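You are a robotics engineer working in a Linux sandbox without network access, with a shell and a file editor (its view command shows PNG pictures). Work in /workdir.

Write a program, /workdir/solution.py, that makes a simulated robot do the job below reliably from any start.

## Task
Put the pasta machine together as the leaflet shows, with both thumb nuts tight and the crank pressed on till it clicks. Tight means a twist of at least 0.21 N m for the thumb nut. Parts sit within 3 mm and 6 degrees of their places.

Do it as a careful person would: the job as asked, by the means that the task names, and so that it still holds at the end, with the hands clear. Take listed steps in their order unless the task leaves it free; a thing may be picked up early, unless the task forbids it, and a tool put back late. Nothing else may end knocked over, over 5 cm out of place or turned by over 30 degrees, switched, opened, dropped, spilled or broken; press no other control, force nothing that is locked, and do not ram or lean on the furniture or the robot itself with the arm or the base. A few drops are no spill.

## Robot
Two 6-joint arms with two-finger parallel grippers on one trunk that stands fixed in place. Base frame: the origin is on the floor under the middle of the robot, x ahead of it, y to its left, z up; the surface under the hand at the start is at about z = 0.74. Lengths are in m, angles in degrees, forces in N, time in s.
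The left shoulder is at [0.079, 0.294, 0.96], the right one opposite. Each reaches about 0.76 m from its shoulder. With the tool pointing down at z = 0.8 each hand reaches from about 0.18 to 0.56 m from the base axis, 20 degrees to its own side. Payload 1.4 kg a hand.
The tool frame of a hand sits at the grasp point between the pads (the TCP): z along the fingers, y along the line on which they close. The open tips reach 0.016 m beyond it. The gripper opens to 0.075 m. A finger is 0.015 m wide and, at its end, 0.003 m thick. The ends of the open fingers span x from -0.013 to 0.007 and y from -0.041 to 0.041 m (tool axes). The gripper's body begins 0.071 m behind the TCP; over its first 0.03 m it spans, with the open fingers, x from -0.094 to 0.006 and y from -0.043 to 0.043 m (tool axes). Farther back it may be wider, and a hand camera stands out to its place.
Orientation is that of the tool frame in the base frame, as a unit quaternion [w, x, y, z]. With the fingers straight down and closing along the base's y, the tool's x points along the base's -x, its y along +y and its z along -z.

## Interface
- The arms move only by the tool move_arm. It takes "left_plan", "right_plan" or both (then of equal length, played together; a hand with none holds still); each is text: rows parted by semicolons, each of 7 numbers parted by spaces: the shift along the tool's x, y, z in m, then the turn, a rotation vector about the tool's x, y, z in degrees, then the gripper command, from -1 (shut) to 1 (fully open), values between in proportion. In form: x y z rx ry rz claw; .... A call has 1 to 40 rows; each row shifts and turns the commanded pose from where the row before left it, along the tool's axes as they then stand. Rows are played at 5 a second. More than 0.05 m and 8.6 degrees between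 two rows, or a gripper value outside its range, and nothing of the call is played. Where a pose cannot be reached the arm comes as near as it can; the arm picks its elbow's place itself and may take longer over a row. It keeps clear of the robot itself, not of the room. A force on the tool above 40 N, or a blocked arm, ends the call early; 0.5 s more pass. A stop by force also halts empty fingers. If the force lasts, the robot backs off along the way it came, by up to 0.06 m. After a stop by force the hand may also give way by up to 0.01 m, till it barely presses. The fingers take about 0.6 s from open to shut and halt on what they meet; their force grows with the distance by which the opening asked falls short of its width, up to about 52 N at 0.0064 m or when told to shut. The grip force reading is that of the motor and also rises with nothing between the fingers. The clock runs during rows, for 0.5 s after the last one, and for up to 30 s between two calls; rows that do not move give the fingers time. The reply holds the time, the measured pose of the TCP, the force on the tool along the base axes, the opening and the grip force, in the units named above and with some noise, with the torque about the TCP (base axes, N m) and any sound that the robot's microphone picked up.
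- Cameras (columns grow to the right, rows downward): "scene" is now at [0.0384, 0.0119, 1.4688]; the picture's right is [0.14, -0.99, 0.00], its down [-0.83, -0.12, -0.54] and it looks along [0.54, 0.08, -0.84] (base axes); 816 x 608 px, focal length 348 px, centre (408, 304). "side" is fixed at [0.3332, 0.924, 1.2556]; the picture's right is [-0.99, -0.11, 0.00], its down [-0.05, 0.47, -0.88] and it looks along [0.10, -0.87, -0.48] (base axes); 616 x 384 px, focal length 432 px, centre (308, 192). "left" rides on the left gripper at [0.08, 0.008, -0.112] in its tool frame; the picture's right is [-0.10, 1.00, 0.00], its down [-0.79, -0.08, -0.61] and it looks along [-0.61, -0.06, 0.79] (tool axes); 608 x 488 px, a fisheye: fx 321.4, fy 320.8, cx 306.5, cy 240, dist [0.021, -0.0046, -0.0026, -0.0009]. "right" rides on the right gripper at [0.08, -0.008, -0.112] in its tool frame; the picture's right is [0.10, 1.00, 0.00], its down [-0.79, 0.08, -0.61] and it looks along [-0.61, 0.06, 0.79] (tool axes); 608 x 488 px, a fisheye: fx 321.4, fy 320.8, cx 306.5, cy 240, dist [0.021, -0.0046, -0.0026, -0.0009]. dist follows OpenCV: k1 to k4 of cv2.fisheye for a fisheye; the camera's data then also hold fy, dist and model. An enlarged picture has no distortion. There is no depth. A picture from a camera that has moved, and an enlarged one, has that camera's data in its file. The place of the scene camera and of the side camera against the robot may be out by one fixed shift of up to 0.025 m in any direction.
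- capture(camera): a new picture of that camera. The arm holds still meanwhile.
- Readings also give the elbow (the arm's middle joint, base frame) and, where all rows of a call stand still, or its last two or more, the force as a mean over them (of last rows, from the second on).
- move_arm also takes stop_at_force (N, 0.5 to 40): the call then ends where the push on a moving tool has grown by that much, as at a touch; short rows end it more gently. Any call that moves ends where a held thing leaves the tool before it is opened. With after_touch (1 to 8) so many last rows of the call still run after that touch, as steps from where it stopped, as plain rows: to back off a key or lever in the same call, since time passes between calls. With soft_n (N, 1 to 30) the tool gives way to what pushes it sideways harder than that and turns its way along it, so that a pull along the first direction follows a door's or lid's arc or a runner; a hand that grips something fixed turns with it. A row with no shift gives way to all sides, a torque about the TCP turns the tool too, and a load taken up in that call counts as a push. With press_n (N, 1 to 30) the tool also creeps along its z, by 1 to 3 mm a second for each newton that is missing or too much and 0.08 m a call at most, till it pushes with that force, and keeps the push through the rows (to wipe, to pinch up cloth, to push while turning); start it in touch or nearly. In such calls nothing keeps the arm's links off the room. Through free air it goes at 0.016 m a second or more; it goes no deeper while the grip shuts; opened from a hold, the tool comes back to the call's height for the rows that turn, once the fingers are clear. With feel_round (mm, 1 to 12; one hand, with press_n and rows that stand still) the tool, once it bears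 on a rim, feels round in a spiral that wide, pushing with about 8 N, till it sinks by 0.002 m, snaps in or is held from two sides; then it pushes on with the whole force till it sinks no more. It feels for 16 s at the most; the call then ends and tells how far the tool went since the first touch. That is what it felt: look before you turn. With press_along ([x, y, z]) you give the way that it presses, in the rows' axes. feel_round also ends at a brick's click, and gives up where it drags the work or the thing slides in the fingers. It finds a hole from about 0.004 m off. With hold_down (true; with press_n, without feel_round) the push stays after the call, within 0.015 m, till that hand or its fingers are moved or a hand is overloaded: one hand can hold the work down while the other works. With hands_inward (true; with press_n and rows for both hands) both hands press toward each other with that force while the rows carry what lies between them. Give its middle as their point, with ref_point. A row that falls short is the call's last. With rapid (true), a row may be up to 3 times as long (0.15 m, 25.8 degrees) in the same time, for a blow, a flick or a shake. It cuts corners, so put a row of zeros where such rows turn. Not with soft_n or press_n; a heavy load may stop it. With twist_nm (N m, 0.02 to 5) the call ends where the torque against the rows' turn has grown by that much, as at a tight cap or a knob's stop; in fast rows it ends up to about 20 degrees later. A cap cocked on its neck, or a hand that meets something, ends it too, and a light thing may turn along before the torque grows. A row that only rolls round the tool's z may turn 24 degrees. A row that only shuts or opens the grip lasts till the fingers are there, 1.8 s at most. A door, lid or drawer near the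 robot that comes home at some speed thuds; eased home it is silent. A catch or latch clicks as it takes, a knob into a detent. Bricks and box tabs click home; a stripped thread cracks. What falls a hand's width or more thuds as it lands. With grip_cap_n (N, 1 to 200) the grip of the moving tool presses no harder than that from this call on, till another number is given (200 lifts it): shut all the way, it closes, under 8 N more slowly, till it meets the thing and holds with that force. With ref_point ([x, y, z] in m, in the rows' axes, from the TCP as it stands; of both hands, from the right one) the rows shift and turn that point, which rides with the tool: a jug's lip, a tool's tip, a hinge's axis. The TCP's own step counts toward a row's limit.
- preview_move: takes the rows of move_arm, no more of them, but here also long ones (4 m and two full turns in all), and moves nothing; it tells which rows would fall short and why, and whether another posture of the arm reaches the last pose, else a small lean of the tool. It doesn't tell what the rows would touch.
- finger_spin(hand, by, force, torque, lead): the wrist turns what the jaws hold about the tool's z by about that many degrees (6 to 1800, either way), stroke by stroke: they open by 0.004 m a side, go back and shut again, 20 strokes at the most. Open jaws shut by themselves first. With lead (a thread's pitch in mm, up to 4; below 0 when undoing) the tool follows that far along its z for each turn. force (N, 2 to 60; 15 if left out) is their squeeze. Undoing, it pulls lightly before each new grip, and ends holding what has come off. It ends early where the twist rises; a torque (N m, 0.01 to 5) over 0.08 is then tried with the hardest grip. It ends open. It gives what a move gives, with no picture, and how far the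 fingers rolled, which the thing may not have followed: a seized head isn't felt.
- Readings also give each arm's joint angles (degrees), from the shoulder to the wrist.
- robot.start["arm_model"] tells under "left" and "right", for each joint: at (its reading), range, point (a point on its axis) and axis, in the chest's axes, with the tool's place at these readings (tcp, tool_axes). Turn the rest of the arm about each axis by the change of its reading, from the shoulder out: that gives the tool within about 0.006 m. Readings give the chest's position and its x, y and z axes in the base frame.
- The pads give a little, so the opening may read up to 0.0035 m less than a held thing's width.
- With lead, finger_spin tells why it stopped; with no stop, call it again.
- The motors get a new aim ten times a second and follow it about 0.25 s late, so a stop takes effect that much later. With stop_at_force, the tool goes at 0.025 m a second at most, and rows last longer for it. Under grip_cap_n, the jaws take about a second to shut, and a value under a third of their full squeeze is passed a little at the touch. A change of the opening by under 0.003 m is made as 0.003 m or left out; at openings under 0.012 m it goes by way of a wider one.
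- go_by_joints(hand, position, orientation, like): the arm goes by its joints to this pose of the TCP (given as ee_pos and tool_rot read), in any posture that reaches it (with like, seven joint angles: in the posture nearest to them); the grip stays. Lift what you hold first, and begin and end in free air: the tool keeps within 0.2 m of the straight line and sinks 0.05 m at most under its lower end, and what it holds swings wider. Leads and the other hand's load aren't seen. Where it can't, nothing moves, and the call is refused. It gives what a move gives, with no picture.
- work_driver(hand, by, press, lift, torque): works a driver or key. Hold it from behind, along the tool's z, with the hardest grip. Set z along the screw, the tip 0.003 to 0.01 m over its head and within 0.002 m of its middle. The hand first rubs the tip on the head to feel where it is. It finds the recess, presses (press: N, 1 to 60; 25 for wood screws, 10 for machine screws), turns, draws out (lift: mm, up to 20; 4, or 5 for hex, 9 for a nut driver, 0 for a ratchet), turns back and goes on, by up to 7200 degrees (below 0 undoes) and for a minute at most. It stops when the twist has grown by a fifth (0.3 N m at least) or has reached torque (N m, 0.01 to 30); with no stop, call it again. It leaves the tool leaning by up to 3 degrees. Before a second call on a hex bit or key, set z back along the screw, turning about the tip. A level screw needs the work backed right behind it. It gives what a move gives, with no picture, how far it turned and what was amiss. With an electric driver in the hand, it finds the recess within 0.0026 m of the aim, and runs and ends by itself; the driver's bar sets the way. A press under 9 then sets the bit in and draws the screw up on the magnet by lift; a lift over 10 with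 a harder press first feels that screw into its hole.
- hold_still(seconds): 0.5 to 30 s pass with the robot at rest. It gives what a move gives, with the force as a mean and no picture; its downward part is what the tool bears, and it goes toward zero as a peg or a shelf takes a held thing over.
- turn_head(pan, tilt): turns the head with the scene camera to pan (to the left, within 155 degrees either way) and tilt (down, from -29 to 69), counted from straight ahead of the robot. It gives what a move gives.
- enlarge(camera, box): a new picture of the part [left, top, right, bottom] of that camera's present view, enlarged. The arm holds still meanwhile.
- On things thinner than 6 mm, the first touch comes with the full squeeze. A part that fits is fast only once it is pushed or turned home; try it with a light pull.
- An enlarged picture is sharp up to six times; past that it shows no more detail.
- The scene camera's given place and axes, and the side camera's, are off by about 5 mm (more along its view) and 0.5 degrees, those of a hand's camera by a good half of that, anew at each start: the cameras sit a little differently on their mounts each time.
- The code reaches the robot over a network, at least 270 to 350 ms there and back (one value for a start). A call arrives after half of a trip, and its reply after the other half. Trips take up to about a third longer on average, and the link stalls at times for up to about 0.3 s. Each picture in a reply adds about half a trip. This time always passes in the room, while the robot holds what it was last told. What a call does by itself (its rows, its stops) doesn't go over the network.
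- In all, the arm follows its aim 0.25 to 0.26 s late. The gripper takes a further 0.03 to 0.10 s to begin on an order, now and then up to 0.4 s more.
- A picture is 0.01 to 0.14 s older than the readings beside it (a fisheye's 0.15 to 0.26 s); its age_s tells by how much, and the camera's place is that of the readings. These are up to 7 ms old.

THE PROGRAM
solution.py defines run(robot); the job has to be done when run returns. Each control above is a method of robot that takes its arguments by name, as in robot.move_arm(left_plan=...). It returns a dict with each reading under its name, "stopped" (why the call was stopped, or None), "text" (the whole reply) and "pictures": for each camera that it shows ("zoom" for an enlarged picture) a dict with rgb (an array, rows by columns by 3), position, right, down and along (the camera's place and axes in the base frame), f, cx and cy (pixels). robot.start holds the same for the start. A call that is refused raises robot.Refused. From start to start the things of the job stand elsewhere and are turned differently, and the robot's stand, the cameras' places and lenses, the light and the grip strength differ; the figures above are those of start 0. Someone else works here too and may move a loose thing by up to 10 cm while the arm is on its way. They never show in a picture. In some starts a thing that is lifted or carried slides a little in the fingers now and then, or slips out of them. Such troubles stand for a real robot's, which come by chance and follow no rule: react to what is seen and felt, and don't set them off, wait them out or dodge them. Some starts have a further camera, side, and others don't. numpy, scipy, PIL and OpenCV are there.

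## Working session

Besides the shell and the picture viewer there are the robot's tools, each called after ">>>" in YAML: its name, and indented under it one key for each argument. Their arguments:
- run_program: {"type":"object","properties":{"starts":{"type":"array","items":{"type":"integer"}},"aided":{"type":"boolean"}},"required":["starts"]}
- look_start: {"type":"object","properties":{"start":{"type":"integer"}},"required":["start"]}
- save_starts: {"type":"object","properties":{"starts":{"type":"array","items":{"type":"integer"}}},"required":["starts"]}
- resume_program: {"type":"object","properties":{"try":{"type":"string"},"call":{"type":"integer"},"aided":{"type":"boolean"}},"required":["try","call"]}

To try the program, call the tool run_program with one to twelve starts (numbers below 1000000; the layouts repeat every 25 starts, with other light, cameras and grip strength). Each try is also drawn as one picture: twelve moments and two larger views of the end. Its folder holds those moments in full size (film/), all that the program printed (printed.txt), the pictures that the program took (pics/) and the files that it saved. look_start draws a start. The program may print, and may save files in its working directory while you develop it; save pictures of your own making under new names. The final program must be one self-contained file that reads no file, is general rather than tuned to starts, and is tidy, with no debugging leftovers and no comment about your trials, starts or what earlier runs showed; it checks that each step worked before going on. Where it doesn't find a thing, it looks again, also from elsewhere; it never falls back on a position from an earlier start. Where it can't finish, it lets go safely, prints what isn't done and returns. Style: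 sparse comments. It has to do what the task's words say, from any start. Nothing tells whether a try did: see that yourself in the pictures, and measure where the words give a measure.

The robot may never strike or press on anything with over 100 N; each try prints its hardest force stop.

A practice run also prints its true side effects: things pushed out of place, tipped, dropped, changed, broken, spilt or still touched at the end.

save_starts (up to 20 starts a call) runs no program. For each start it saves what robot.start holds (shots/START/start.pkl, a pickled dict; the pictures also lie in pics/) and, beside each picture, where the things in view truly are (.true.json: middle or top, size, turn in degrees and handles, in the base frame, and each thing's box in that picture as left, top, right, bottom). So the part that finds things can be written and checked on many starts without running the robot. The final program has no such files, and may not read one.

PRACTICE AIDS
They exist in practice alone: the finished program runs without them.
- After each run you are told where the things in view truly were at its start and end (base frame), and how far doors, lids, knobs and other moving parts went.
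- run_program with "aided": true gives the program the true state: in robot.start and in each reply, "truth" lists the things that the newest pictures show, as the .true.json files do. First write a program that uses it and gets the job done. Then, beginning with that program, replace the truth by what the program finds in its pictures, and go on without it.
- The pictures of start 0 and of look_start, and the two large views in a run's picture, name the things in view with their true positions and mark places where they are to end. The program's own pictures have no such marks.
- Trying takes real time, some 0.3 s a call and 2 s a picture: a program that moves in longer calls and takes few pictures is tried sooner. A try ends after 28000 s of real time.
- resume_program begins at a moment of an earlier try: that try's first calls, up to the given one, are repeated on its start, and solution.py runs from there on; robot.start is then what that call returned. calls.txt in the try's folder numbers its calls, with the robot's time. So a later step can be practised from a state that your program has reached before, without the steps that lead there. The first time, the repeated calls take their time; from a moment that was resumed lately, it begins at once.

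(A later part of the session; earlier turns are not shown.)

View /workdir/tmp/m3.png

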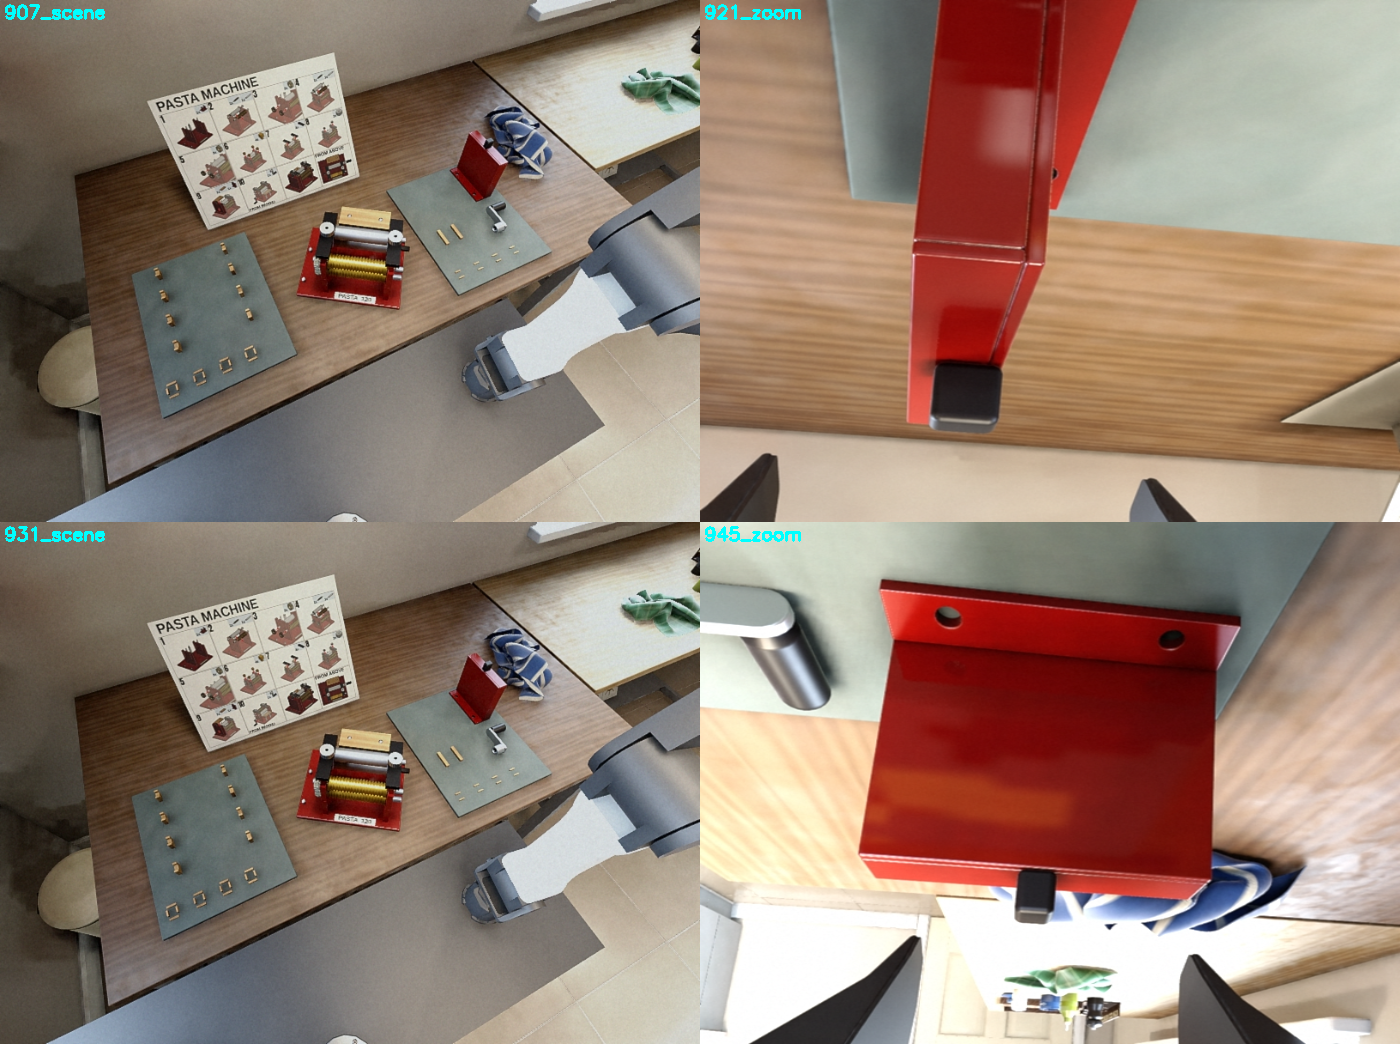

